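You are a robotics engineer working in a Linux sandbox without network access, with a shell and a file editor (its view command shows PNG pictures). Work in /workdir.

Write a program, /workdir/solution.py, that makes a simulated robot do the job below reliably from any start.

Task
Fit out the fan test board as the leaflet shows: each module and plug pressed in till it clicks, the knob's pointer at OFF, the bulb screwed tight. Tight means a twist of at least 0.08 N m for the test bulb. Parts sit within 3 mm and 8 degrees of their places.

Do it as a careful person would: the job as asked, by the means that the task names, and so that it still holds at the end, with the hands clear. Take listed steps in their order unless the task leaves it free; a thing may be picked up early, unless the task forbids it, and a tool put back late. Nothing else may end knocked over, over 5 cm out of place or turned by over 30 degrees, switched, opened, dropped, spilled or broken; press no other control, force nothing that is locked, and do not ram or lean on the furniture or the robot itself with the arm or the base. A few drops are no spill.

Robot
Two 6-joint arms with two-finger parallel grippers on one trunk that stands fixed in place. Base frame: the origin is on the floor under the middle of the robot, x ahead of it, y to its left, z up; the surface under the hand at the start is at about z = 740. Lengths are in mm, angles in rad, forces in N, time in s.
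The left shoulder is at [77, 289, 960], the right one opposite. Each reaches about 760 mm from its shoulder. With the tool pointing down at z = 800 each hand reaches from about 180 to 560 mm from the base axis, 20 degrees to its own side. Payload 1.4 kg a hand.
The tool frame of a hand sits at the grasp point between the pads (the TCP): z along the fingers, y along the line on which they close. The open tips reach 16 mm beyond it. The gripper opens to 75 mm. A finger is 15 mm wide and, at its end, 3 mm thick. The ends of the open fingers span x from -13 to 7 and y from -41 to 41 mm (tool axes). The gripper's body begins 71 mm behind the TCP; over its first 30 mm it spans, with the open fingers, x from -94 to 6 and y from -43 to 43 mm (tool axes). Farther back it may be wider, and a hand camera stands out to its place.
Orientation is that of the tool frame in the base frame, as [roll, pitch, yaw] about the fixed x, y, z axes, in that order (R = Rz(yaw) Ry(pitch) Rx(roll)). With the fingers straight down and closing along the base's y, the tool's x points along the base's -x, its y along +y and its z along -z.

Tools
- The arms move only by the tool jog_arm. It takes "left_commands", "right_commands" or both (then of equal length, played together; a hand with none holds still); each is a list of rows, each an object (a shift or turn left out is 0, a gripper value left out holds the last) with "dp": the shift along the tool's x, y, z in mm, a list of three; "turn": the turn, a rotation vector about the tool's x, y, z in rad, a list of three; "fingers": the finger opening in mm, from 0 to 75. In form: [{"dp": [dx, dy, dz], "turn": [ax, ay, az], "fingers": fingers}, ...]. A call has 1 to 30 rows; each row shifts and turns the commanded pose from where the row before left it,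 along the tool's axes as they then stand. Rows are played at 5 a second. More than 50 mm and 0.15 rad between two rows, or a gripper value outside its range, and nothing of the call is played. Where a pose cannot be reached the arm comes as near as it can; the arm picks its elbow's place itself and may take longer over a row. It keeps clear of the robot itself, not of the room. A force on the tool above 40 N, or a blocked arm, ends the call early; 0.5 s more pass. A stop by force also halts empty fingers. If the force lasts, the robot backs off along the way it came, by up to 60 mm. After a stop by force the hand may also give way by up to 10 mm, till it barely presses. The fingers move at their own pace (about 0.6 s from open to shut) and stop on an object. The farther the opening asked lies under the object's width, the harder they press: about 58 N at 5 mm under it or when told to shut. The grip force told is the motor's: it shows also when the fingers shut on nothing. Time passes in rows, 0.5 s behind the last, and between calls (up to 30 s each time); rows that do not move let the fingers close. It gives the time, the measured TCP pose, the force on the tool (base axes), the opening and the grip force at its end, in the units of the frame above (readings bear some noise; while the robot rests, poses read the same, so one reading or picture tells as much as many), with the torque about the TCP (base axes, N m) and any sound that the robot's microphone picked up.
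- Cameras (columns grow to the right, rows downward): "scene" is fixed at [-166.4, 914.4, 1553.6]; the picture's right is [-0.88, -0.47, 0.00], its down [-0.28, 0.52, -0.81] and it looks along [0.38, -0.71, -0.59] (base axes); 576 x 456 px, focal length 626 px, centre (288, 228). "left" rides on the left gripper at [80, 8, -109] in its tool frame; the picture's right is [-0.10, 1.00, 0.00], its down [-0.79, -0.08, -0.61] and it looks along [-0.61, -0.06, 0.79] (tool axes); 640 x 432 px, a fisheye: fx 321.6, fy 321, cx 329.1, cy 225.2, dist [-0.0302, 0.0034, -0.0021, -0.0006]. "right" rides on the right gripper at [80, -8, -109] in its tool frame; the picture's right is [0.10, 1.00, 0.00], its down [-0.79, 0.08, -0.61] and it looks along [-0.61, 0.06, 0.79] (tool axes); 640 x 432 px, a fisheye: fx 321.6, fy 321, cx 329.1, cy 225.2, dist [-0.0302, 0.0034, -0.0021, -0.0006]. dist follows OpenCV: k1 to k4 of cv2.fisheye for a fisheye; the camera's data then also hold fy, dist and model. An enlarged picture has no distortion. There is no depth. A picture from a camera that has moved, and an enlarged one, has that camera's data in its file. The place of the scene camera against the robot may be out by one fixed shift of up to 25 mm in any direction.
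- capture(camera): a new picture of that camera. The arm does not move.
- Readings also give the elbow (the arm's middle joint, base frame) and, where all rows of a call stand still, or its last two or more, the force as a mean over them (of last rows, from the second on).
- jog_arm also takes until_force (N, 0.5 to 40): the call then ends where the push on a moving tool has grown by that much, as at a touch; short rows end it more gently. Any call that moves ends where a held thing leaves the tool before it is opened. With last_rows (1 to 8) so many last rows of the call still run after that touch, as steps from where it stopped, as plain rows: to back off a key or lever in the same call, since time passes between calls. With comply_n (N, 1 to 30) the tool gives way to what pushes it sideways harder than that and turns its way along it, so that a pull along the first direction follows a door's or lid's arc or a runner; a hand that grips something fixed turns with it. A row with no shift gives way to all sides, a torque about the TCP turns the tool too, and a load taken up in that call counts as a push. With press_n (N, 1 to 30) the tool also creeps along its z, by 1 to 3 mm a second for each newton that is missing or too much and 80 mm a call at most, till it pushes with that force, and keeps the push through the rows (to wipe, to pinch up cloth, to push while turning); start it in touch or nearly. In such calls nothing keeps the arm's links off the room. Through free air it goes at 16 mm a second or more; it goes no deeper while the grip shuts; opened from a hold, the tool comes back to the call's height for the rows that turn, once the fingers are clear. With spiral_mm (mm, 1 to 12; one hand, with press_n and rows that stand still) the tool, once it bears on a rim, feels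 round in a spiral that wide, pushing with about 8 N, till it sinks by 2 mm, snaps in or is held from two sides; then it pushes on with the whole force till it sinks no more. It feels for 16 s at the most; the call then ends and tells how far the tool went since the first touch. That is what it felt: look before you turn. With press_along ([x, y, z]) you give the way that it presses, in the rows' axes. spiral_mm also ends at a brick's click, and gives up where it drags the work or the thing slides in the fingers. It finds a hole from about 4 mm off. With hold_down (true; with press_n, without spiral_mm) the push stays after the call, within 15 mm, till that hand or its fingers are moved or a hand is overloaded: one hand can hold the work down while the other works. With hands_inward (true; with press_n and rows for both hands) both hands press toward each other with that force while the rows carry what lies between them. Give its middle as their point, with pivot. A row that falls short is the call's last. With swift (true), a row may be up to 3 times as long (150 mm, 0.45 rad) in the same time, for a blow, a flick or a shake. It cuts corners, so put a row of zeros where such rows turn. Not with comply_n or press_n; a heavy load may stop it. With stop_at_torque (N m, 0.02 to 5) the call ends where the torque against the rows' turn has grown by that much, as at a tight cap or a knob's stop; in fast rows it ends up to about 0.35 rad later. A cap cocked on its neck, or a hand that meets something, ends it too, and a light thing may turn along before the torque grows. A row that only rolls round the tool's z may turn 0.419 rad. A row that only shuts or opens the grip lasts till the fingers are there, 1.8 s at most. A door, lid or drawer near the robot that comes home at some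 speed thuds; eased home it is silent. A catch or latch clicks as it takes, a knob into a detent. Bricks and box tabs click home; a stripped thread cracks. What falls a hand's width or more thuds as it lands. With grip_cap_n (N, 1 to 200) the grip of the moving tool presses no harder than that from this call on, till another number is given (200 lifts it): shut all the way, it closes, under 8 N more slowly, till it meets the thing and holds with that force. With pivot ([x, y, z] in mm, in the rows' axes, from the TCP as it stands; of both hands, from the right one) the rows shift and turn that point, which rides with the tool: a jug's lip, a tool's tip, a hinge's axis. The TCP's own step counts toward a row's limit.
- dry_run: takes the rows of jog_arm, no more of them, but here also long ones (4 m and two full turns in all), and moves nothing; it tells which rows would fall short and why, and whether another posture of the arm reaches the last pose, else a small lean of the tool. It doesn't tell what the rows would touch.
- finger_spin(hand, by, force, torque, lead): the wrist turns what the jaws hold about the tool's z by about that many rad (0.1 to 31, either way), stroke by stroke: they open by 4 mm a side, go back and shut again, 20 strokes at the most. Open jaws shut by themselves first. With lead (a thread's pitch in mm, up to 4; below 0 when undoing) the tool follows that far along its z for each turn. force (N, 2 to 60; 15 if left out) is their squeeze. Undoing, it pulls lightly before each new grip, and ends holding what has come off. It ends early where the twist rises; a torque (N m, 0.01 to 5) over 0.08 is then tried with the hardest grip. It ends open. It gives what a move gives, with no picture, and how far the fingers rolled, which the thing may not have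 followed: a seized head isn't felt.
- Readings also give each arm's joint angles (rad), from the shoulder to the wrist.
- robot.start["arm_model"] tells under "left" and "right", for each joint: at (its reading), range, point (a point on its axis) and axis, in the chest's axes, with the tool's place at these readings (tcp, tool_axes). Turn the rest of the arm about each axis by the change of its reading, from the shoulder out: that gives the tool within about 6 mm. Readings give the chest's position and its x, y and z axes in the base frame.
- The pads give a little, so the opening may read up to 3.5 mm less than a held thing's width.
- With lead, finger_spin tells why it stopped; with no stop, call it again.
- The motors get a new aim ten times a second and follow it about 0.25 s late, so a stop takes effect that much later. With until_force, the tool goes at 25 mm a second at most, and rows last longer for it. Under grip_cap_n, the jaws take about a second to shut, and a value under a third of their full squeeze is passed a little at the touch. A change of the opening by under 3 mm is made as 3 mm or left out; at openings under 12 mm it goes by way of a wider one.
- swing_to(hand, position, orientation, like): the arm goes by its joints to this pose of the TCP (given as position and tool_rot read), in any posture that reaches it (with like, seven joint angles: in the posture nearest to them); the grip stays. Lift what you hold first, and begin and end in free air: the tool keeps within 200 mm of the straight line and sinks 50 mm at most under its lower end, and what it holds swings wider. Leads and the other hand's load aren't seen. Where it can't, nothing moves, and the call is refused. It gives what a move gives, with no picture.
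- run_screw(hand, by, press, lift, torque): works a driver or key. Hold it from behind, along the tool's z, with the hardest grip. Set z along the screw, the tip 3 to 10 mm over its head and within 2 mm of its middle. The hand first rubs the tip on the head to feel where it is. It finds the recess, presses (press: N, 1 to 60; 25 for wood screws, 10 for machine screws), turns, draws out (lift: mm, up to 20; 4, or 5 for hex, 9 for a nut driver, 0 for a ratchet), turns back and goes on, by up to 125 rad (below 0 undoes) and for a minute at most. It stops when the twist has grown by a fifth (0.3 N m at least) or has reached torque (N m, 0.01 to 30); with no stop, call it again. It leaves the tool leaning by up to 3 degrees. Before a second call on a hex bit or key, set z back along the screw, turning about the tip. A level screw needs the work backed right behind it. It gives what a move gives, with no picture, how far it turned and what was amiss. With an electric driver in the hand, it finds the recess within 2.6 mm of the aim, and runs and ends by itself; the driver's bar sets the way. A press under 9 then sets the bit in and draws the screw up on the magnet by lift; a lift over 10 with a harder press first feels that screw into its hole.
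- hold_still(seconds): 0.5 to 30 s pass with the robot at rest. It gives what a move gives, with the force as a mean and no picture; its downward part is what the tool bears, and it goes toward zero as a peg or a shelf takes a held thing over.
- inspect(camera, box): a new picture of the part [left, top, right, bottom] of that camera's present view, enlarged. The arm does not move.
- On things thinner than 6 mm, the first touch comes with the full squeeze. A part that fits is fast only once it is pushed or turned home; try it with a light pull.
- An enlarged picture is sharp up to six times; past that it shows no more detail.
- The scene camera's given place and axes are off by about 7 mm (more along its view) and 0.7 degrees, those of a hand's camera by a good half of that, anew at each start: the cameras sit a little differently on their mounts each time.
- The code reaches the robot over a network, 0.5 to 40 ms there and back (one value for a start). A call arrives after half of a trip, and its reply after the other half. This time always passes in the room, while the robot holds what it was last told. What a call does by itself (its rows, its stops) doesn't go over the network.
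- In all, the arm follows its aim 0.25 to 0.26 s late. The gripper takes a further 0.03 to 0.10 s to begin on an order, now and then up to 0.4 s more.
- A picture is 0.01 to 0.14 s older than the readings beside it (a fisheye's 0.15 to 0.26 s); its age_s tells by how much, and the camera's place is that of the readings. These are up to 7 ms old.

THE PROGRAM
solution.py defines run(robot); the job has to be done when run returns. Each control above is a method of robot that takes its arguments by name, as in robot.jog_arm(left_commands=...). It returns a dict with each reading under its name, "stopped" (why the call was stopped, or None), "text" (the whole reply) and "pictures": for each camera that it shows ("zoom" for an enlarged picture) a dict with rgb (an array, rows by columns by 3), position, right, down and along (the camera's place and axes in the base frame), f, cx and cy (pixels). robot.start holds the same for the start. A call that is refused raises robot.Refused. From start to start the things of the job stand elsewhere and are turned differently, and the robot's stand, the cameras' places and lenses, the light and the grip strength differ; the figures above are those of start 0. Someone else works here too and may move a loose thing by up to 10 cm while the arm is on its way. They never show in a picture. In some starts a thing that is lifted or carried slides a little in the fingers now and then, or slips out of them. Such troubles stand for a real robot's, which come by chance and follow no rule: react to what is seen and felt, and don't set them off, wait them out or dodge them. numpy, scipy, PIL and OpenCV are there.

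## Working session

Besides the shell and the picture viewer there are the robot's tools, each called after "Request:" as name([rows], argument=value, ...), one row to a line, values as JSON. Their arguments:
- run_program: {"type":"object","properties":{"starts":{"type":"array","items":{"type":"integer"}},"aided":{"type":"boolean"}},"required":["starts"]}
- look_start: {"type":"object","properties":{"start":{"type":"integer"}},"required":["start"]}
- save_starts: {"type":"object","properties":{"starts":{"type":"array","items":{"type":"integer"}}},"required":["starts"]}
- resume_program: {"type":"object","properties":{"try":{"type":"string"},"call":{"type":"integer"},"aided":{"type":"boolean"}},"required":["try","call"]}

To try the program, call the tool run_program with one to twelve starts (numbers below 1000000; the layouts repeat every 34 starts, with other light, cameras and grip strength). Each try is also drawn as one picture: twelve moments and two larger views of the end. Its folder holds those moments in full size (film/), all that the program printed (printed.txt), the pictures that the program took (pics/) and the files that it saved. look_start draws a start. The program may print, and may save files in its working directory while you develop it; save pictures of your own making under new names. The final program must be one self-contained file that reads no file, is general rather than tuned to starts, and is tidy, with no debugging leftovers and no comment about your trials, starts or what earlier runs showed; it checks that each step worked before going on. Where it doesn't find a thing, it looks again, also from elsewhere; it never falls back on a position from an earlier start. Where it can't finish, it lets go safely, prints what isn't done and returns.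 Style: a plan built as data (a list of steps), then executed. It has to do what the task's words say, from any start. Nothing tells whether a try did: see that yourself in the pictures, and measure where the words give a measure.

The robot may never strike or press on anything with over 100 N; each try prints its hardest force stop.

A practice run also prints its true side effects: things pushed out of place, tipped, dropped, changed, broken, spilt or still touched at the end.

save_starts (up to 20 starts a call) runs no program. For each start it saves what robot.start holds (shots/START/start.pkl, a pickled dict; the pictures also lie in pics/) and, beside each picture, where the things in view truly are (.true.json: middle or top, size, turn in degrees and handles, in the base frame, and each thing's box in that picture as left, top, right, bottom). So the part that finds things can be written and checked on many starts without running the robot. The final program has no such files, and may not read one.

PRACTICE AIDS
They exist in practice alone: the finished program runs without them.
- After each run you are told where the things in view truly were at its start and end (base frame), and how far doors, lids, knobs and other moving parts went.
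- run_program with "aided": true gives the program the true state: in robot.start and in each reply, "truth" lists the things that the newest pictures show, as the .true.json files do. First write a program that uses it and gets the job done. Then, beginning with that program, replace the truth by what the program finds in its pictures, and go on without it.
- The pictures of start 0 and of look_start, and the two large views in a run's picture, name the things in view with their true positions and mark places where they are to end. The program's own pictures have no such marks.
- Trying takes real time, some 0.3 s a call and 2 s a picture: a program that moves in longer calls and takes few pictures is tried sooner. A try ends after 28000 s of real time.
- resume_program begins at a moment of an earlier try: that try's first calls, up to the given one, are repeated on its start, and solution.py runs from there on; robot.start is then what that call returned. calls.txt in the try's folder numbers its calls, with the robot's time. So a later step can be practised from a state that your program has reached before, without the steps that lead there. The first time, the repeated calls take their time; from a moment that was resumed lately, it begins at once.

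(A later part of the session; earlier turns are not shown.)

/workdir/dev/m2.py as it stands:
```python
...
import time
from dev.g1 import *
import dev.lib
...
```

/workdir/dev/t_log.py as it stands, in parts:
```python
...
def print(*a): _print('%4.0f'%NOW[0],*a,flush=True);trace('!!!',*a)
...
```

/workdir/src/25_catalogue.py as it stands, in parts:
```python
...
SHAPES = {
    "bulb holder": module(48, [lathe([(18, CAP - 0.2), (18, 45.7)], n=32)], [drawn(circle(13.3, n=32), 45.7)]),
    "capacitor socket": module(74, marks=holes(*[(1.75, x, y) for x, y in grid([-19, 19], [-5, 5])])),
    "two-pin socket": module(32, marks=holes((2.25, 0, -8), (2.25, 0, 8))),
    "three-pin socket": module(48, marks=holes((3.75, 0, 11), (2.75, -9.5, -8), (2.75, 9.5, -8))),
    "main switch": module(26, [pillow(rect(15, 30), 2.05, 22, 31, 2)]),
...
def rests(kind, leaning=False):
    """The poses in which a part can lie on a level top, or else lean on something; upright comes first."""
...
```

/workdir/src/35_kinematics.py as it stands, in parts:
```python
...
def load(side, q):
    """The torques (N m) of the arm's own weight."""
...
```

View /workdir/runs/038_start48/film.png

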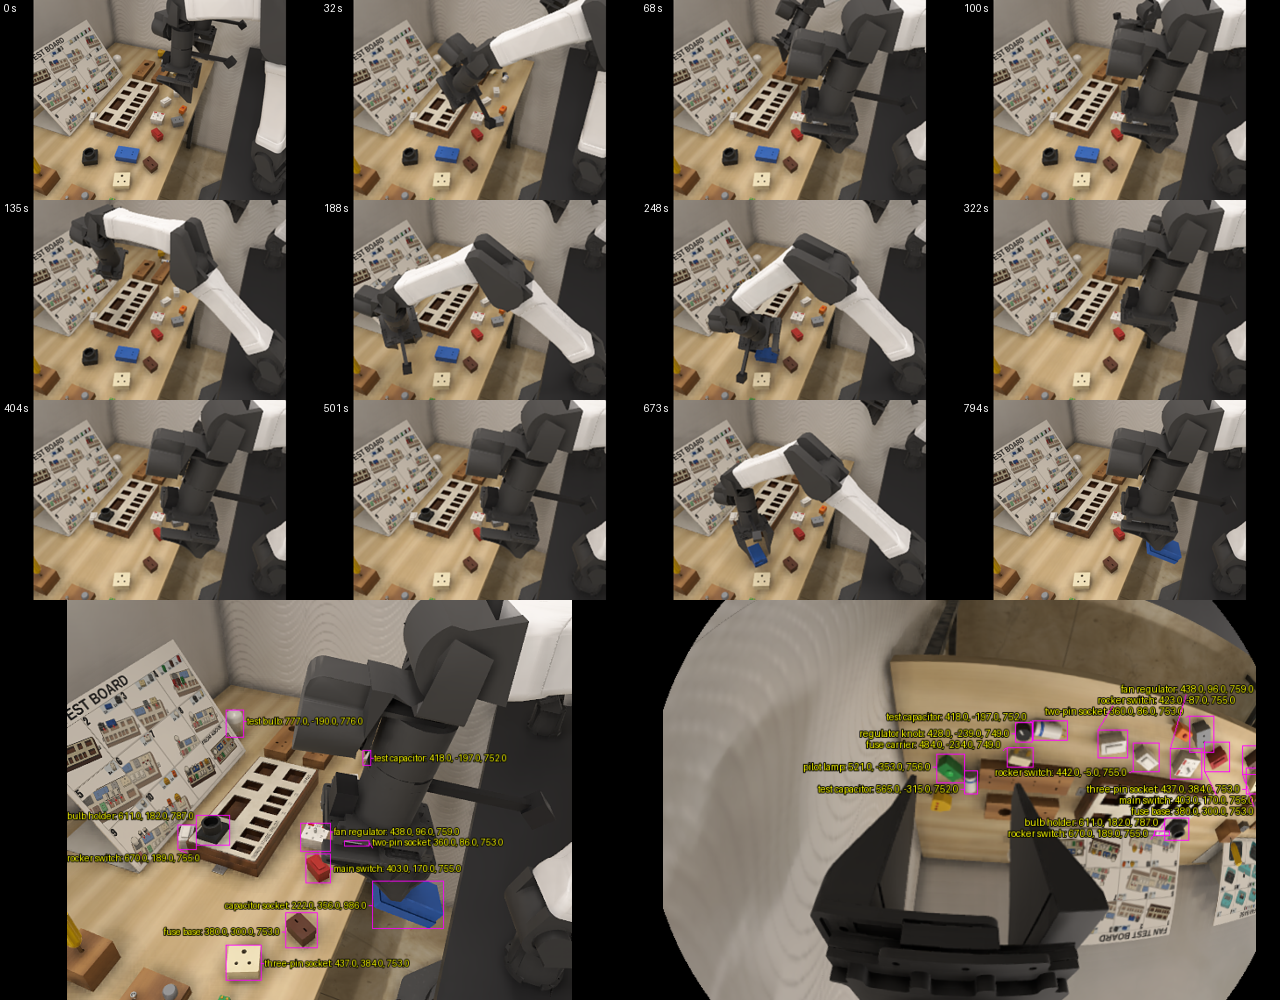

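```bash
cd /workdir && cat dev/k4.py; cat src/65_plan.py; sed -n 1,200p src/62_fetch.py | head -95
```

```text
"""RUN kind t..: crops with fitted overlay of the nearest such part (pose as believed after the shot)"""
from dev.rv import *
run,kind=sys.argv[1:3];ims=[]
for t in sys.argv[3:]:
    L,V=views(run,float(t)-.6,float(t)+.6);S=L['shots']
    for v in V:
        n=next(i for i,s in enumerate(S) if s is v.shot)
        cand=[p for s in S[n+1:n+2]+S[n:n+1] for kd,p in s['parts'] if kd==kind]
        if not cand: cand=[p for s in S[n+1:n+12] for kd,p in s['parts'] if kd==kind]
        sh=SHAPES[kind];pose=min(cand,key=lambda p:norm(v.pixels(apply(p,sh.centre))-v.size/2))
        c=v.pixels(apply(pose,sh.centre));r=1.2*sh.radius*v.f/norm(apply(pose,sh.centre)-v.eye)
        M=np.array([[190/r,0,190-c[0]*190/r],[0,190/r,190-c[1]*190/r]]);im=cv2.warpAffine(v.rgb[...,::-1],M,(380,380),flags=cv2.INTER_CUBIC)
        if os.environ.get('O'):
            idx,_=sh.seen_from(apply(inv(pose),v.eye));uv=v.pixels(apply(pose,sh.points[idx]))@M[:,:2].T+M[:,2]
            for u in uv: cv2.circle(im,(int(u[0]),int(u[1])),1,(0,0,255),-1)
        cv2.putText(im,'%d %s'%(v.shot['time'],v.shot['hand'][0]),(3,14),0,.5,(0,0,255),1);ims.append(im)
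ims+=[ims[0]*0]*(-len(ims)%4);cv2.imwrite('tmp/m.png',np.vstack([np.hstack(ims[i:i+4]) for i in range(0,len(ims),4)]))
# ---------------------------------------------------------------- choosing grips

Seat = namedtuple("Seat", "pose depth")
REGRIP, HAND_OVER = 3.0, 3.5


def slant_costs(tools):
    return 0.9 * np.arccos(np.clip(-tools[..., 2, 2], -1, 1)) ** 2 + 4 * tools[..., 2, 1] ** 2


def grip_costs(things, arm, tools, widths, depth=0, slack=0.0):
    """How awkward it is for the arm to come straight down to each of the tool poses: on the table, or so deep into a seat."""
    costs = np.full(tools.shape[:-2], np.inf)
    index = np.nonzero(((tools[..., 2, 2] < -0.31) & (abs(tools[..., 2, 1]) < 0.36) | (slack > 0)) & np.isfinite(widths))
    q, above = arm.model.joints(np.array([tools[index], shift(z=depth + 22 if depth else 45) @ tools[index]]))
    left = spare(q, above)
    good = left.min(1) > 0.04 - 0.012 * slack
    index, q, left = tuple(k[good] for k in index), q[good], left[good]
    for chunk in np.array_split(np.arange(len(q)), 1 + len(q) // 1500):
        where = tuple(k[chunk] for k in index)
        gaps = np.minimum(np.broadcast_to(widths, costs.shape)[where] + (4 if depth else 8), 78)
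        centres, radii = arm_balls(arm.model, q[chunk], gaps)
        fingers = clearance(centres[:, radii == 0], 0, things, 8)
        sideways = clearance(centres[:, radii == 0] + 5 * UP, 0, things, 8)
        body = clearance(centres[:, radii > 0], radii[radii > 0], things, 20)
        cost = (slant_costs(tools[where]) + 0.6 * np.exp(-left[chunk] / 0.15).sum(1) + 1.5 * np.exp(-sideways / 2.5)
                + 1.2 * np.exp(-body / 7) + 1.1 * stretch(q[chunk]))
        costs[where] = np.where((fingers + slack > 1.5) & (body + slack > 3), cost, np.inf)
    return costs


def twins(part, seat):
    """The part's poses in its seat that look alike."""
    return seat.pose @ frame(rz(np.linspace(0, 2 * np.pi, LOOKS[part.kind][1] or 24, endpoint=False)))


def nearest_twin(part, seat):
    return max(twins(part, seat), key=lambda goal: goal[:3, 0] @ part.pose[:3, 0])


def in_seat(part, seat):
    off = offset(nearest_twin(part, seat), part.pose)
    return norm(off[:2]) < 5 and off[2] < seat.depth - 2 and norm(off[3:]) < 0.3


def seatings(cell, arm, seat):
    """The held part's poses in its seat, and what each costs in the grip that it is in."""
    goals = twins(arm.part, seat)
    return goals, grip_costs(cell.around(arm.part), arm, goals @ inv(arm.held), arm.gap, seat.depth, 2.5)


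def free_spots(cell, part):
    """A few places on the table, spread out, with room for a part and the fingers."""
    places = apply(cell.board, at(grid(np.arange(-300, 301, 15), np.arange(-225, 60, 15)), TABLE - PLATE + 16))
    room = clearance(places[:, None], part.shape.radius, [t for t in cell.around(part) if t.kind != "table"], 45)
    merit = np.where(room > 6, room - 0.25 * np.maximum(abs(places[:, 0] - 390) - 50, 0) - 0.06 * abs(places[:, 1]), -np.inf)
    chosen = []
    while len(chosen) < 5 and np.isfinite(merit.max()):
        chosen.append(places[merit.argmax()] * [1, 1, 0] + TABLE * UP)
        merit[norm(places[:, :2] - chosen[-1][:2]) < 70] = -np.inf
    return np.array(chosen)


def meeting(cell, giver, grip):
    """A pose in the air at which the other hand can take the held part with that grip, or None."""
    poses = frame(Rotation.from_quat(cell.rng.normal(size=(12000, 4))).as_matrix(), cell.rng.uniform([290, -80, 865], [420, 80, 950], (12000, 3)))
    costs, joints = 0.004 * poses[:, 2, 3], []
    for arm, tool in ((giver, inv(giver.held)), (grip.arm, grip.tool)):
        joints.append(arm.model.joints(np.array([poses @ tool, poses @ tool @ shift(z=-45)])))
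        costs = costs + np.exp(-spare(*joints[-1]) / 0.25).sum(1) + 0.3 * (poses @ tool)[:, 2, 2]
    for k in np.argsort(costs)[:min(60, np.isfinite(costs).sum())]:
        (mine, radii), (theirs, _) = (arm_balls(arm.model, q[:, k], np.full(2, 60)) for arm, q in zip((giver, grip.arm), joints))
        links = len(LINK_RADII)
        if (clearance(np.r_[mine, theirs], radii, cell.around(giver.part)).min() > 22
                and min(apart(a, radii, b[0, -links:], radii[-links:]).min() for a, b in ((mine, theirs), (theirs, mine))) > 25):
            return poses[k]
    return None


class Prospects:
    """What it costs to get a part into its seat from each way of holding it: at once, by the other hand, or by way of the table."""

    def __init__(self, cell, part, seat):
        self.cell, self.part, self.seat, self.things = cell, part, seat, cell.around(part)
        self.tools, self.widths, self.costs, bearings = grasps(part.kind)
        self.seated = np.array([grip_costs(self.things, arm, seat.pose @ self.tools, self.widths, seat.depth) for arm in cell.arms])
        order = LOOKS[part.kind][1] or bearings
        self.ends = np.tile(self.seated.reshape(2, order, -1).min(1), order)

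    def grip(self, totals):
        a, g = np.unravel_index(totals.argmin(), totals.shape)
        return Grip(totals[a, g], self.cell.arms[a], self.tools[g], self.widths[g], UP, self.part.pose @ self.tools[g])

    def screwing_grip(self):
        """The grip on the seated part from which a hand can best turn it clockwise."""
        costs = (self.seated + 3 * self.costs).reshape(2, 24, -1)
        strokes = [np.max([np.roll(costs, k, 1) for k in range(rows)], 0) + 0.6 * (6 - rows) for rows in (3, 4, 5, 6)]
        return self.grip(np.min(strokes, 0).reshape(2, -1))

    def takers(self, giver):
        """The grips in which the other hand would best seat the part."""
        taker = self.cell.other(giver)
        costs = np.where(self.widths < WIDE, self.ends[self.cell.arms.index(taker)] + self.costs, np.inf)
        best = np.argsort(costs)[:min(40, np.isfinite(costs).sum())]
        return [Grip(costs[g] + HAND_OVER, taker, self.tools[g], self.widths[g], None, None) for g in best]

    def handing(self, giver, tools, widths):
        """What a hand-over costs from each of the giver's grips (columns) to each of the taker's, as far as that is worth knowing."""
        takers = self.takers(giver)
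        costs = np.full((len(takers) + 1, len(tools)), np.inf)
        for row, grip in zip(costs, takers):
            open_ = np.isfinite(widths) & ((costs.min(0) > grip.cost + 0.3) | (len(tools) == 1))
            room = hands_apart(tools[open_], widths[open_], grip.tool, grip.width)
            row[open_] = np.where(room > 4, grip.cost + 2 * np.exp((4 - room) / 3), np.inf)
        return costs

    def onward(self, wanted):
        """What it costs to seat the part without setting it down, from the wanted grips."""
        costs = self.ends.copy()
        for row, arm, these in zip(costs, self.cell.arms, wanted & (self.ends > HAND_OVER + 1)):
            row[these] = np.minimum(row[these], self.handing(arm, self.tools[these], self.widths[these]).min(0))
        return costs

    def on_table(self, places, costs):
        """Adds what it costs to hold the part at each of the places, which lie alike, for the most promising grips."""
        totals = np.full((len(places),) + costs.shape, np.inf, np.float32)
        for a, arm in enumerate(self.cell.arms):
            promise = costs[a] + slant_costs(places[0] @ self.tools) + 0 * self.widths.clip(0, 99)
            best = np.argsort(promise)[:min(40, np.isfinite(promise).sum())]
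            totals[:, a, best] = costs[a, best] + grip_costs(self.things, arm, places[:, None] @ self.tools[best], self.widths[best])
        return totals

    @cached_property
    def stands(self):
        return np.array([frame(rz(np.arange(12) * np.pi / 6), spot) for spot in free_spots(self.cell, self.part)]).reshape(-1, 4, 4)

    @cached_property
    def places(self):
        """For each way in which the part may be set down: poses on the table, and what it costs to go on from them."""
        places, stands = [], self.stands
        for rest in steady(self.part) if len(stands) else ():
            tools = rest @ self.tools
            level = (slant_costs(tools) < 1.1) & (abs(tools[:, 2, 1]) < 0.15) & np.isfinite(self.widths)
            costs = np.where(level, self.onward(level & (rest[2, 2] < 0.9)) + self.costs, np.inf)
            places.append((stands @ rest, REGRIP + np.minimum(self.on_table(stands @ rest, costs).min((1, 2)), 13 - 3 * rest[2, 2])))
        return places

    def best_grip(self, seating, ready=None):
        """The best grip on the part where it lies, by preference like one that is made ready. Without seating, it is only to be moved."""
        tools, totals = self.part.pose @ self.tools, np.full(self.ends.shape, np.inf)
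        picks = np.array([self.costs + grip_costs(self.things, arm, tools, self.widths) + 2 * likeness(self.cell.shunned, arm, tools)
                          - likeness([ready] * bool(ready), arm, tools) for arm in self.cell.arms])
        if seating:
            totals = picks + self.ends
        if totals.min() > REGRIP + 1.2 and picks.min() < 6:
            if seating:
                totals = picks + self.onward(picks < picks.min() + 3)
            if totals.min() > HAND_OVER + 3.5 or self.part.pose[2, 2] > 0.9:
                for poses, left in self.places:
                    totals = np.minimum(totals, (self.on_table(poses, picks) + left[:, None, None]).min(0))
        if np.isfinite(totals.min()):
            return self.grip(totals)._replace(cost=picks.flat[totals.argmin()])
        return fetch_grip(self.cell, self.part, self.things, ready)

    def best_place(self, arm):
        """The cost and the pose of the best place to set the held part down; as a last resort, leaning as it does now."""
        options, R, shape = [(np.inf, None)], self.part.pose[:3, :3], self.part.shape
        leaning = frame(R, -np.r_[R[:2] @ shape.centre, (shape.corners @ R[2]).min()])
        for poses, left in self.places + [(self.stands @ leaning, 11)] * bool(self.places):
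            costs = left + grip_costs(self.things, arm, poses @ inv(arm.held), arm.gap, 0, 2.5)
            options.append((costs.min(), poses[costs.argmin()]))
        return min(options, key=lambda option: option[0])

    def best_meeting(self, arm):
        """The cost, the taker's grip and the pose of the best hand-over of the held part."""
        takers, costs = self.takers(arm), self.handing(arm, inv(arm.held)[None], np.array([arm.gap + 1.5]))[:, 0]
        for k in np.argsort(costs)[:min(6, np.isfinite(costs).sum())]:
            pose = meeting(self.cell, arm, takers[k])
            if pose is not None:
                return costs[k], takers[k], pose
        return np.inf, None, None


# ---------------------------------------------------------------- grips for parts that lie far off or hemmed in

# The tool's pose in the part's frame, the way by which the hand comes and goes, and the tool's pose in the room when the grip was chosen.
Grip = namedtuple("Grip", "cost arm tool width back pose")
# How well it can be made, the tool's first pose and its stroke, and the shift of the part.
Push = namedtuple("Push", "merit arm start stroke way")
FETCH = 10.0


def spare(*q):
    """How far each joint stays from its limits in all of these postures."""
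    return np.minimum(np.subtract(q, JOINT_LOW), JOINT_HIGH - q).min(0)


def way_up(tools):
    """The steepest way up that runs along the pads."""
    return unit(UP - tools[..., :3, 1] * tools[..., 2:3, 1])


@cache
def surface(shape):
    """Points spread over a shape, with their normals."""
    near = np.vstack([grid(*[np.arange(a + 0.4, b, 2.6) for a, b in zip(shape.low, shape.high)]), shape.corners])
    found = []
    for hull in shape.hulls:
        depth = near @ hull[:, :3].T - hull[:, 3]
        normals, depth = hull[depth.argmax(1), :3], depth.max(1)
        points = near - normals * depth[:, None]
        found.append(np.c_[points, normals][(depth > -2.4) & (depth < 0.3) & (shape.distance(points) > -0.15)])
    found = np.vstack(found)
    found = np.float32(found[np.unique((found / np.repeat([2.4, 1], 3)).round(), axis=0, return_index=True)[1]])
    return found[:, :3], found[:, 3:]


def pinch(part, tools):
    """For each tool pose: how far aside the part lies between the pads, its width there, and how well they would hold it, in mm."""
    points, normals = surface(part.shape)
    back = np.float32(inv(tools) @ part.pose)
    x, y, z = (back[:, k, :3] @ points.T + back[:, k, 3:] for k in range(3))
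    facing = back[:, 1, :3] @ normals.T
    inside = np.minimum(np.minimum(16 - z, 6.5 - x), 0.73 * (x + 6.5 + 0.93 * (16 - z)))
    ends, depths, places = [], [], []
    for sign in (1, -1):
        end = np.where(inside > -1.5, sign * y, -99).max(1)
        firm = np.minimum(np.minimum(inside, z + 18), np.minimum(40 * (sign * facing - 0.84), 2 * (sign * y - end[:, None]) + 7)).clip(None, 4.5)
        weights = np.maximum(firm - firm.max(1, keepdims=True) + 1, 0)
        ends.append(end)
        depths.append(firm.max(1))
        places.append(np.c_[(weights * x).sum(1), (weights * z).sum(1)] / weights.sum(1)[:, None])
    width = ends[0] + ends[1]
    return (ends[0] - ends[1]) / 2, width, np.minimum(np.minimum(*depths), 9 - 18 * norm(places[0] - places[1]) / np.maximum(width, 8))


def evolve(rng, rate, seeds, spread):
    """Breeds from the seeds the one that rates highest."""
    merits = np.concatenate([rate(batch) for batch in np.array_split(seeds, 1 + len(seeds) // 1500)])
    for generation in range(8):
        best = np.argsort(-merits)[:60]
        young = np.repeat(seeds[best], 12, 0)
        young = young + rng.normal(size=young.shape) * spread * 0.75 ** generation
        seeds, merits = np.vstack([seeds[best], young]), np.r_[merits[best], rate(young)]
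    return seeds[merits.argmax()], merits.max()


def likeness(grips, arm, tools):
    """How much the arm's tool poses are like those of the grips."""
    return sum(np.exp(-norm(tools[:, :3, :3] - grip.pose[:3, :3]).sum(1) / 0.8 - norm(tools[:, :3, 3] - grip.pose[:3, 3]) / 40)
               for grip in grips if grip.arm is arm)


def slanted(x, tips, depth):
    """Tool poses with a point of the fingers, so deep beyond the TCP, at the tips; x holds the yaw, the lean and the spin."""
    return frame(rz(x[:, 0]) @ ry(-x[:, 1]) @ DOWN @ rz(x[:, 2]), tips) @ shift(z=-depth)


def slants(cell, arm, part, count):
    """Yaws, leans and spins, drawn by lot, in which the arm might reach for the part."""
    return np.c_[cell.rng.normal(heading(part.middle - [60, 300 * arm.side, 0]), 0.8, count), cell.rng.uniform(0, 1.25, count), cell.rng.normal(0, 1, count)]


def tightest(margins):
    """A smooth least of each row of margins."""
    return -np.log(np.exp(-1.5 * np.clip(margins, -99, None)).sum(1)) / 1.5


def fetch_grip(cell, part, things, ready=None):
    """The grip, in any direction, that has the widest margins in hold, room and reach; by preference like one that is made ready."""
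    def poses(x):
        return slanted(x[:, 3:], part.middle + x[:, :3], 12)

    def rate(arm, x):
        tools, merits = poses(x), np.full(len(x), -np.inf)
        index = np.flatnonzero(np.isfinite(arm.model.joints(tools)).all(1))
        aside, width, hold = pinch(part, tools[index])
        tools = tools[index] @ shift(y=aside.clip(-40, 40))
```

```bash
cd /workdir && O=1 python3 -m dev.k4 038_start48 "capacitor socket" 293 314 341 369 386 419 455 487 525 562 601 638 673 714 752 764 && python3 - <<'E'
from dev.lib import *
L=pickle.load(open('runs/038_start48/log.pkl','rb'))
last=None
for s in L['shots']:
    for k,p in s['parts']:
        if k=='capacitor socket' and s['part'] is None and s['time']>270 and (last is None or abs(p-last).max()>.5): print(round(s['time']),p[:3,3].round(),'up in part',p[2,:3]);last=p
for k in ('capacitor socket','two-pin socket','three-pin socket','fan regulator'):
    print(k,SHAPES[k].low,SHAPES[k].high);print(np.array(rests(k))[:,2])
E
sed -n 1,60p src/25_catalogue.py | head -5; grep -n "def rests" -A28 src/25_catalogue.py
```

```text
293 [430. 206. 785.] up in part [-0.46 -0.25 -0.85]
341 [ 366. -101.  785.] up in part [-0.45 -0.24 -0.86]
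369 [ 356. -116.  740.] up in part [0. 0. 1.]
386 [ 358. -113.  766.] up in part [ 0.  0. -1.]
419 [ 363. -182.  770.] up in part [ 0.08  0.   -1.  ]
455 [ 365. -183.  767.] up in part [ 0.   -0.01 -1.  ]
487 [ 362. -110.  767.] up in part [ 0.    0.01 -1.  ]
525 [ 367. -181.  767.] up in part [ 0.01  0.   -1.  ]
562 [ 365. -184.  767.] up in part [ 0.   -0.01 -1.  ]
601 [497. 316. 767.] up in part [ 0.01 -0.   -1.  ]
638 [348. 236. 767.] up in part [-0.    0.01 -1.  ]
673 [496. 316. 767.] up in part [-0. -0. -1.]
714 [350. 236. 767.] up in part [ 0.01 -0.01 -1.  ]
752 [352. 234. 768.] up in part [-0.02  0.01 -1.  ]
capacitor socket [-37. -22.   0.] [37. 22. 27.]
[[ 0.    0.    1.    0.  ]
 [ 0.    0.   -1.   27.  ]
 [-0.    0.99  0.13 19.64]
 [ 0.99 -0.    0.13 34.51]]
two-pin socket [-16. -22.   0.] [16. 22. 27.]
[[ 0.    0.    1.    0.  ]
 [ 0.    0.   -1.   27.  ]
 [-0.99  0.    0.13 13.7 ]
 [-0.   -0.99  0.13 19.64]]
three-pin socket [-24. -22.   0.] [24. 22. 27.]
[[ 0.    0.    1.    0.  ]
 [ 0.    0.   -1.   27.  ]
 [-0.    0.99  0.13 19.64]
 [-0.   -0.99  0.13 19.64]
 [-0.99  0.    0.13 21.62]
 [ 0.99 -0.    0.13 21.62]]
fan regulator [-24. -22.   0.] [24. 22. 38.]
[[ 0.    0.    1.    0.  ]
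 [-0.   -0.99  0.13 19.64]
 [-0.    0.99  0.13 19.64]
 [-0.    0.48 -0.88 34.26]
 [-0.   -0.48 -0.88 34.26]
 [ 0.45  0.   -0.89 34.88]
 [-0.45  0.   -0.89 34.88]
 [-0.99  0.    0.13 21.62]
 [ 0.99 -0.    0.13 21.62]
 [ 0.   -0.   -1.   38.  ]]
# ---------------------------------------------------------------- the board and its parts

TABLE, PLATE = 740.0, 780.0
UP = np.array([0.0, 0.0, 1.0])
BODY, CAP = 16.0, 27.0
102:def rests(kind, leaning=False):
103-    """The poses in which a part can lie on a level top, or else lean on something; upright comes first."""
104-    shape, downs = SHAPES[kind], [-UP]
105-    planes = ConvexHull(shape.corners - shape.heart).equations
106-    planes = planes[np.argsort(-planes[:, 3])]
107-    tipped = [(planes[:, :3] @ R @ (shape.corners - shape.heart).T).max(1) for R in turn(0.12 * unit(grid(*[[-1, 0, 1]] * 3)))]
108-    all_round = rz(2.4 * np.arange(600)) @ ry(np.arccos(np.linspace(-1, 1, 600))) @ UP
109-    for down in [*planes[np.min(tipped, 0) + planes[:, 3] > -0.02, :3], *all_round[:600 * leaning]]:
110-        if (likenesses(kind) @ down @ np.transpose(downs)).max() < (0.955 if leaning else 0.9):
111-            downs.append(down)
112-    return [stood(shape, R) for R in [np.eye(3)] + [ry(np.pi - math.acos(min(down[2], 1))) @ rz(-heading(down)) for down in downs[1:]]]
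113-
114-
```

View /workdir/tmp/m.png

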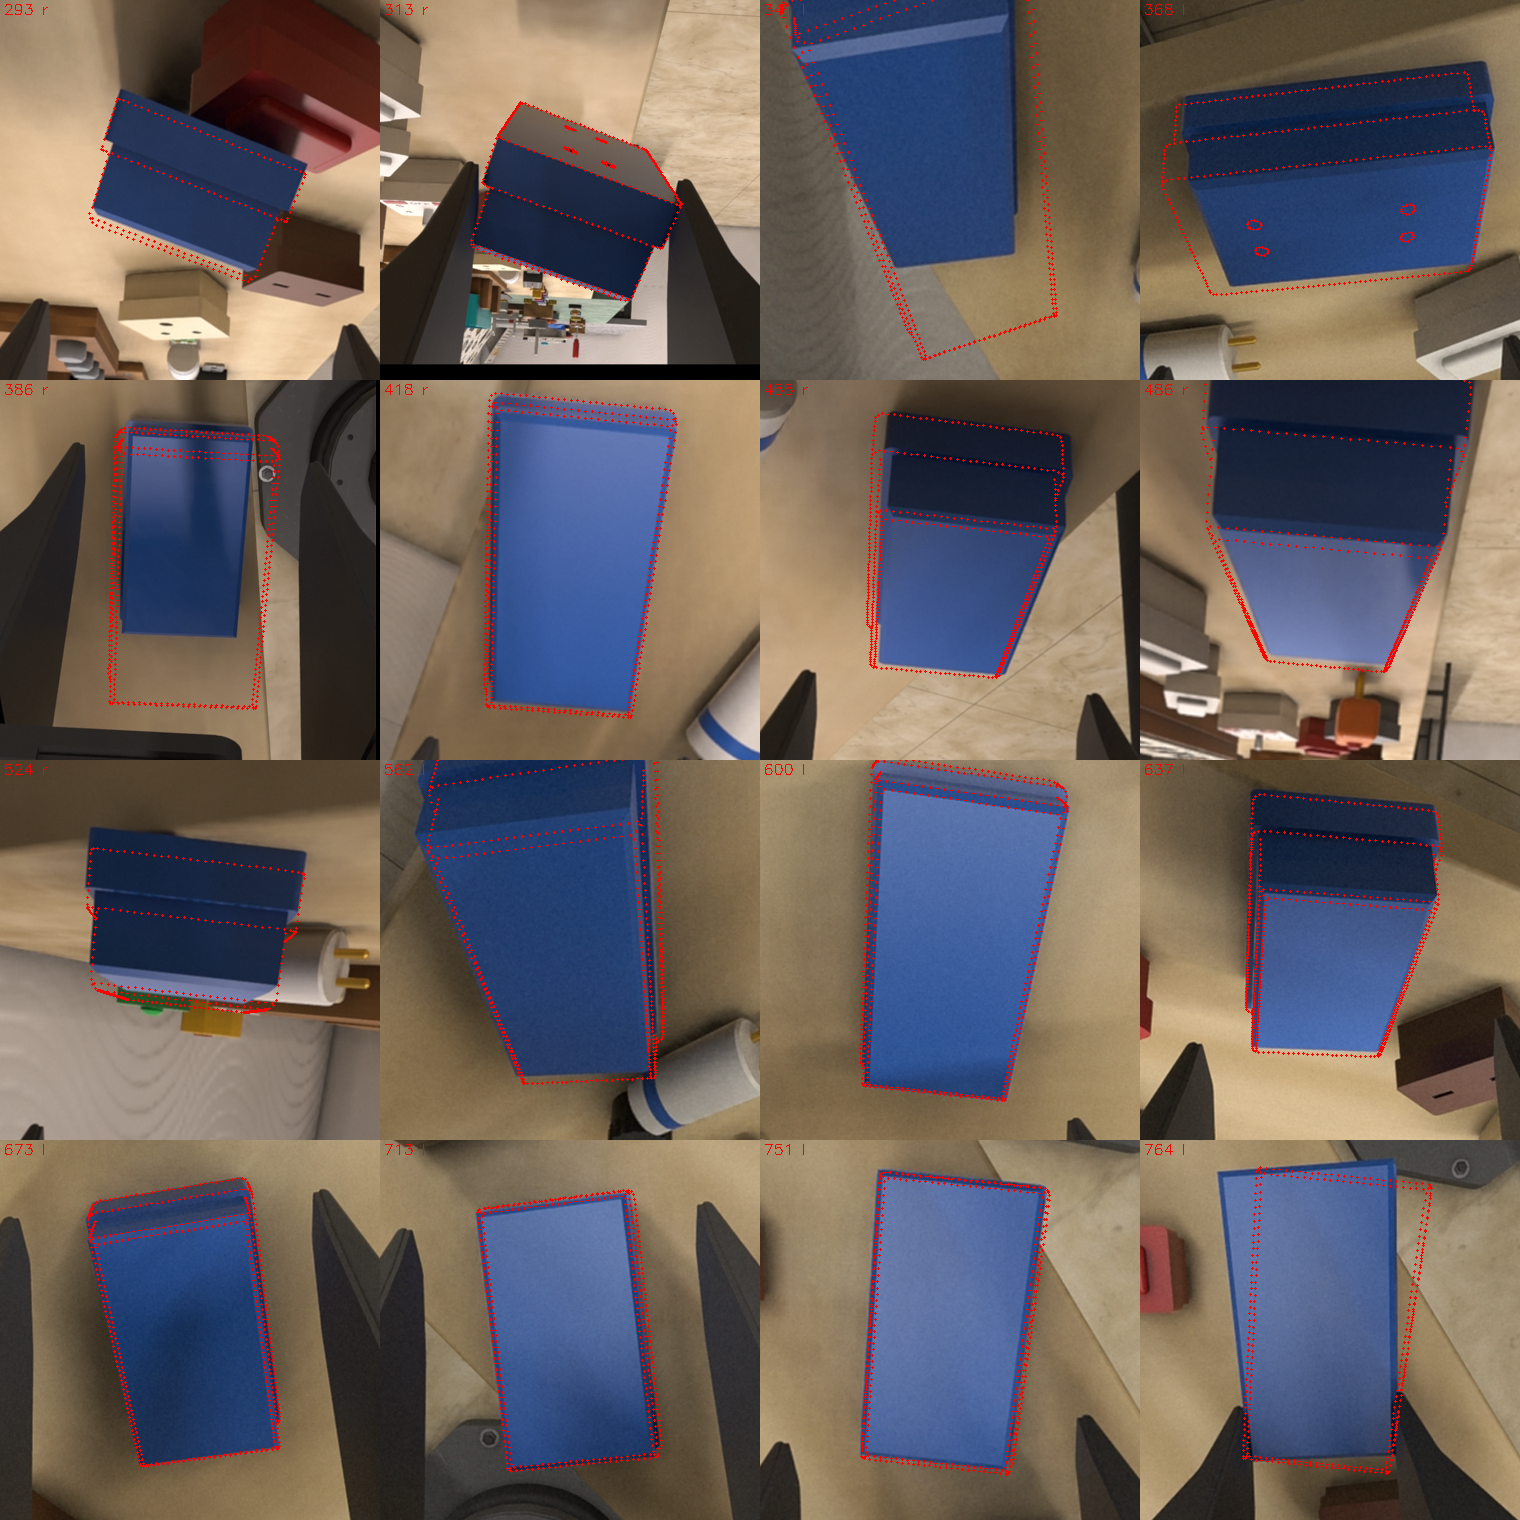

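```bash
cd /workdir && ls dev | tr '\n' ' '; grep -l "Prospects" dev/*.py
```

```text
_e.py _t.py a3.py a3b.py b1.py b2.py ba.py c1.py c10.py c11.py c12.py c2.py c7.py c8.py c9.py d1.py d10.py d11.py d12.py d2.py d3.py d4.py d5.py d6.py d7.py d8.py d9.py dim.py e1.py e2.py e3.py e4.py e5.py e6.py ed.py err.py err2.py err2b.py err3.py err3b.py err4.py err5.py f1.py f2.py f3.py f4.py f5.py f6.py fake.py g1.py g2.py g3.py g4.py g5.py h1.py h2.py j1.py j2.py j3.py j4.py j5.py j6.py k1.py k2.py k3.py k4.py kin.py lib.py m1.py m2.py n1.py n2.py o1.py o2.py o3.py o4.py p1.py p2.py p3.py p4.py p5.py quads.py r1.py rect.py rv.py s1.py s2.py s3.py s4.py s5.py s6.py s7.py s8.py t_chaos.py t_go.py t_log.py t_resume.py t_survey.py t_x1.py t_x10.py t_x11.py t_x12.py t_x2.py t_x3.py t_x4.py t_x5.py t_x6.py t_x7.py t_x8.py t_x9.py t_y1.py t_z1.py v1.py v10.py v2.py v9.py w1.py w2.py w3.py w4.py x1.py dev/g1.py
dev/m2.py
dev/t_y1.py
```

```bash
cd /workdir && cat dev/m2.py; cat dev/fake.py | head -50; cat dev/t_chaos.py; sed -n 95,170p src/62_fetch.py
```

```text
def mem(tag):
import time
from dev.g1 import *
import dev.lib
c=cell_for(3);mem('cell')
for kind in SHAPES: grasps(kind);mem('grasps '+kind)
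for kind in SHAPES: surface(SHAPES[kind])
mem('surface')
shut_in(c);mem('shut_in')
for s in (PLAN[0],PLAN[1],PLAN[11],PLAN[14]):
    p=next(p for p in c.parts if p.kind==s.kind);P=Prospects(c,p,seat_of(c,s));mem('prosp '+s.kind);g=P.best_grip(True);mem('best')
    fetch_grip(c,p,c.around(p));mem('fetch')
    hold(g.arm,p,g);P.best_meeting(g.arm);mem('meet');P.best_place(g.arm);mem('place');g.arm.part=None
from dev.lib import *
class Fake:
    """kinematic stand-in: joints go exactly where told"""
    def __init__(s,k):
        s.start=pickle.load(open(f'shots/{k}/start.pkl','rb'));s.q={h:np.delete(np.array(s.start[h+'_joint angles']),2) for h in SIDES};s.gap={h:75 for h in SIDES};s.t=0
    def reply(s):
        r={'stopped':None,'text':''}
        for h in SIDES:
            T=chain(SIDES[h],s.q[h])[0];r.update({h+'_joint angles':np.insert(s.q[h],2,0),h+'_position':T[:3,3],h+'_tool_rot':Rotation.from_matrix(T[:3,:3]).as_euler('xyz'),h+'_grip_width':s.gap[h]})
        return r
    def jog_arm(s,**k):
        for h in SIDES:
            for row in k.get(h+'_commands',[]):
                assert norm(np.array(row['dp']))<50 and norm(np.array(row['turn']))<.15
                s.q[h]=angles(SIDES[h],chain(SIDES[h],s.q[h])[0]@twist(np.r_[row['dp'],row['turn']]));s.gap[h]=row.get('fingers',s.gap[h]);s.t+=.2
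        s.t+=.55;return s.reply()
    def inspect(s,**k): return {'pictures':{'zoom':s.start['pictures']['scene']}}


CHAOS={'2':(3,4),'9':(3,4),'0':(3,4),'12':(3,4)}.get(START,(0,0));_crng=np.random.default_rng(int(START) if START.isdigit() else 0)
_DROP=set(_crng.choice(18,CHAOS[0],replace=False).tolist());_SLIDE=set(_crng.choice(18,CHAOS[1],replace=False).tolist())
_follow=Arm.follow
def follow(arm,path,speed,fingers=None,force=0):
    k=len(CELL[0].fitted)
    if arm.part and speed==180 and k in _DROP:
        _DROP.remove(k);n=int(_crng.integers(2,len(path)));_follow(arm,path[:n],speed,fingers)
        print('CHAOS drop',arm.part.kind,arm.part.middle.round())
        part,arm.part=arm.part,None;arm.grip(arm.gap+14);arm.part=part;arm.grip(arm.pinched-12.5)
    if arm.part and speed==180 and k in _SLIDE:
        _SLIDE.remove(k);x=np.array([_crng.normal(0,2),0,-abs(_crng.normal(0,3)),0,_crng.normal(0,.1),0]);M=shift(z=11)@twist(x)@shift(z=-11)
        print('CHAOS slide',arm.part.kind,deg6(x));arm.held=M@arm.held
        if arm.first_held is not None: arm.first_held=M@arm.first_held
    _follow(arm,path,speed,fingers,force)
Arm.follow=follow
        tools = tools[index] @ shift(y=aside.clip(-40, 40))
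        q, above = arm.model.joints(np.array([tools, frame(p=45 * way_up(tools)) @ tools]))
        good = (spare(q, above).min(1) > 0) & (hold > -8)
        if good.any():
            centres, radii = arm_balls(arm.model, q[good], width[good] + 5)
            fingers = clearance(centres[:, radii == 0], 0, things, 8)
            body = clearance(centres[:, radii > 0], radii[radii > 0], things + [part], 12)
            margins = np.c_[hold[good] - 2, fingers, 0.6 * (body - 1), 60 * spare(q, above)[good].min(1), (72 - width[good]) / 2]
            merits[index[good]] = (tightest(margins) - 0.4 * tools[good, 2, 1] ** 2 - 0.7 * stretch(q[good]) - 0.8 * likeness(cell.shunned, arm, tools[good])
                                   + 0.5 * (likeness([ready] * bool(ready), arm, tools[good]) - bool(ready)))
        return merits

    grips = []
    for arm in cell.arms:
        seeds = np.c_[apply(part.pose, cell.rng.choice(surface(part.shape)[0], 9000)) - part.middle, slants(cell, arm, part, 9000)]
        if ready:
            yaw, lean, spin = Rotation.from_matrix(ready.pose[:3, :3] @ DOWN @ rx(1e-4)).as_euler("ZYZ")
            seeds[:1000] = cell.rng.normal([*(apply(ready.pose, [0, 0, 12]) - part.middle), yaw + np.pi, lean, np.pi - spin], [2] * 3 + [0.03] * 3, (1000, 6))
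        x, merit = evolve(cell.rng, partial(rate, arm), seeds, np.array([4, 4, 3, 0.15, 0.1, 0.15]))
        aside, width, _ = pinch(part, poses(x[None]))
        tool = poses(x[None])[0] @ shift(y=aside[0])
        grips.append(Grip(FETCH - merit - 0.5 * bool(ready), arm, inv(part.pose) @ tool, width[0], way_up(tool), tool))
    return min(grips, key=lambda grip: grip.cost)


def push_along(cell, arm, part, way):
    """The best push of a part by the shift way, with the arm's shut fingers."""
    def poses(x):
        return slanted(x[:, 3:], part.middle + x[:, :3] @ axes, 16)

    def strokes(x):
        return way + np.outer(rear - x[:, 0], axes[0])

    def rate(x):
        tools, merits = poses(x), np.full(len(x), -np.inf)
        ends = frame(p=strokes(x)) @ tools
        q = arm.model.joints(np.array([shift(z=45) @ tools, shift(z=15) @ tools, tools, frame(p=strokes(x) / 2) @ tools, ends]))
        good = spare(*q).min(1) > 0
        if good.any():
            centres, radii = arm_balls(arm.model, q[:, good], np.zeros((5, good.sum())))
            room, behind = clearance(centres[2:], radii, cell.around(part), 8).min(0), clearance(centres[:3], radii, [part], 8).min(0)
            met = apply(inv(part.pose), part.middle + np.c_[np.zeros(good.sum()), x[good, 1:3]] @ axes)
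            margins = np.c_[room + 1, behind - 3, -2.5 - part.shape.distance(met), 60 * spare(*q)[good].min(1)]
            merits[good] = tightest(margins) - 0.1 * abs(x[good, 1]) + 0.03 * x[good, 0]
        return merits

    axes = np.array([unit(way), np.cross(UP, unit(way)), UP])
    rear = ((apply(part.pose, part.shape.corners) - part.middle) @ axes[0]).min()
    seeds = np.c_[cell.rng.uniform([rear - 25, -8, -8], [rear, 8, 15], (3000, 3)), slants(cell, arm, part, 3000)]
    x, merit = evolve(cell.rng, rate, seeds, np.array([4, 3, 3, 0.15, 0.1, 0.15]))
    return Push(merit - 0.03 * rear, arm, poses(x[None])[0], strokes(x[None])[0], way)


def best_push(cell, part):
    """The push that leaves a part where it is easiest to take, or None."""
    options, things = [], [t for t in cell.around(part) if t.kind != "table"]
    for way in unit(at(circle(1, n=12), 0)) @ cell.board[:3, :3].T:
        room = clearance(apply(frame(p=np.outer(np.arange(0, 61, 5), way)) @ part.pose, part.shape.corners), 0, things, 6)
        length = 5 * (np.r_[room > min(room[0] - 1, 5), False].argmin() - 1)
        if length >= 20 and on_table(cell.board, part.middle + length * way, -30):
            push = max((push_along(cell, arm, part, length * way) for arm in cell.arms), key=lambda push: push.merit)
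            trace("push", way.round(1), length, push.arm.hand, "%.1f" % push.merit, desc(push.start))  #dev
            if push.merit > 0:
                cost = fetch_grip(cell, Thing(part.kind, frame(p=push.way) @ part.pose), cell.around(part)).cost
                trace("   then %.1f" % (FETCH - cost))  #dev
                options.append((cost - 0.5 * min(push.merit, 2), push))
    return min(options, key=lambda option: option[0], default=(0, None))[1]
```

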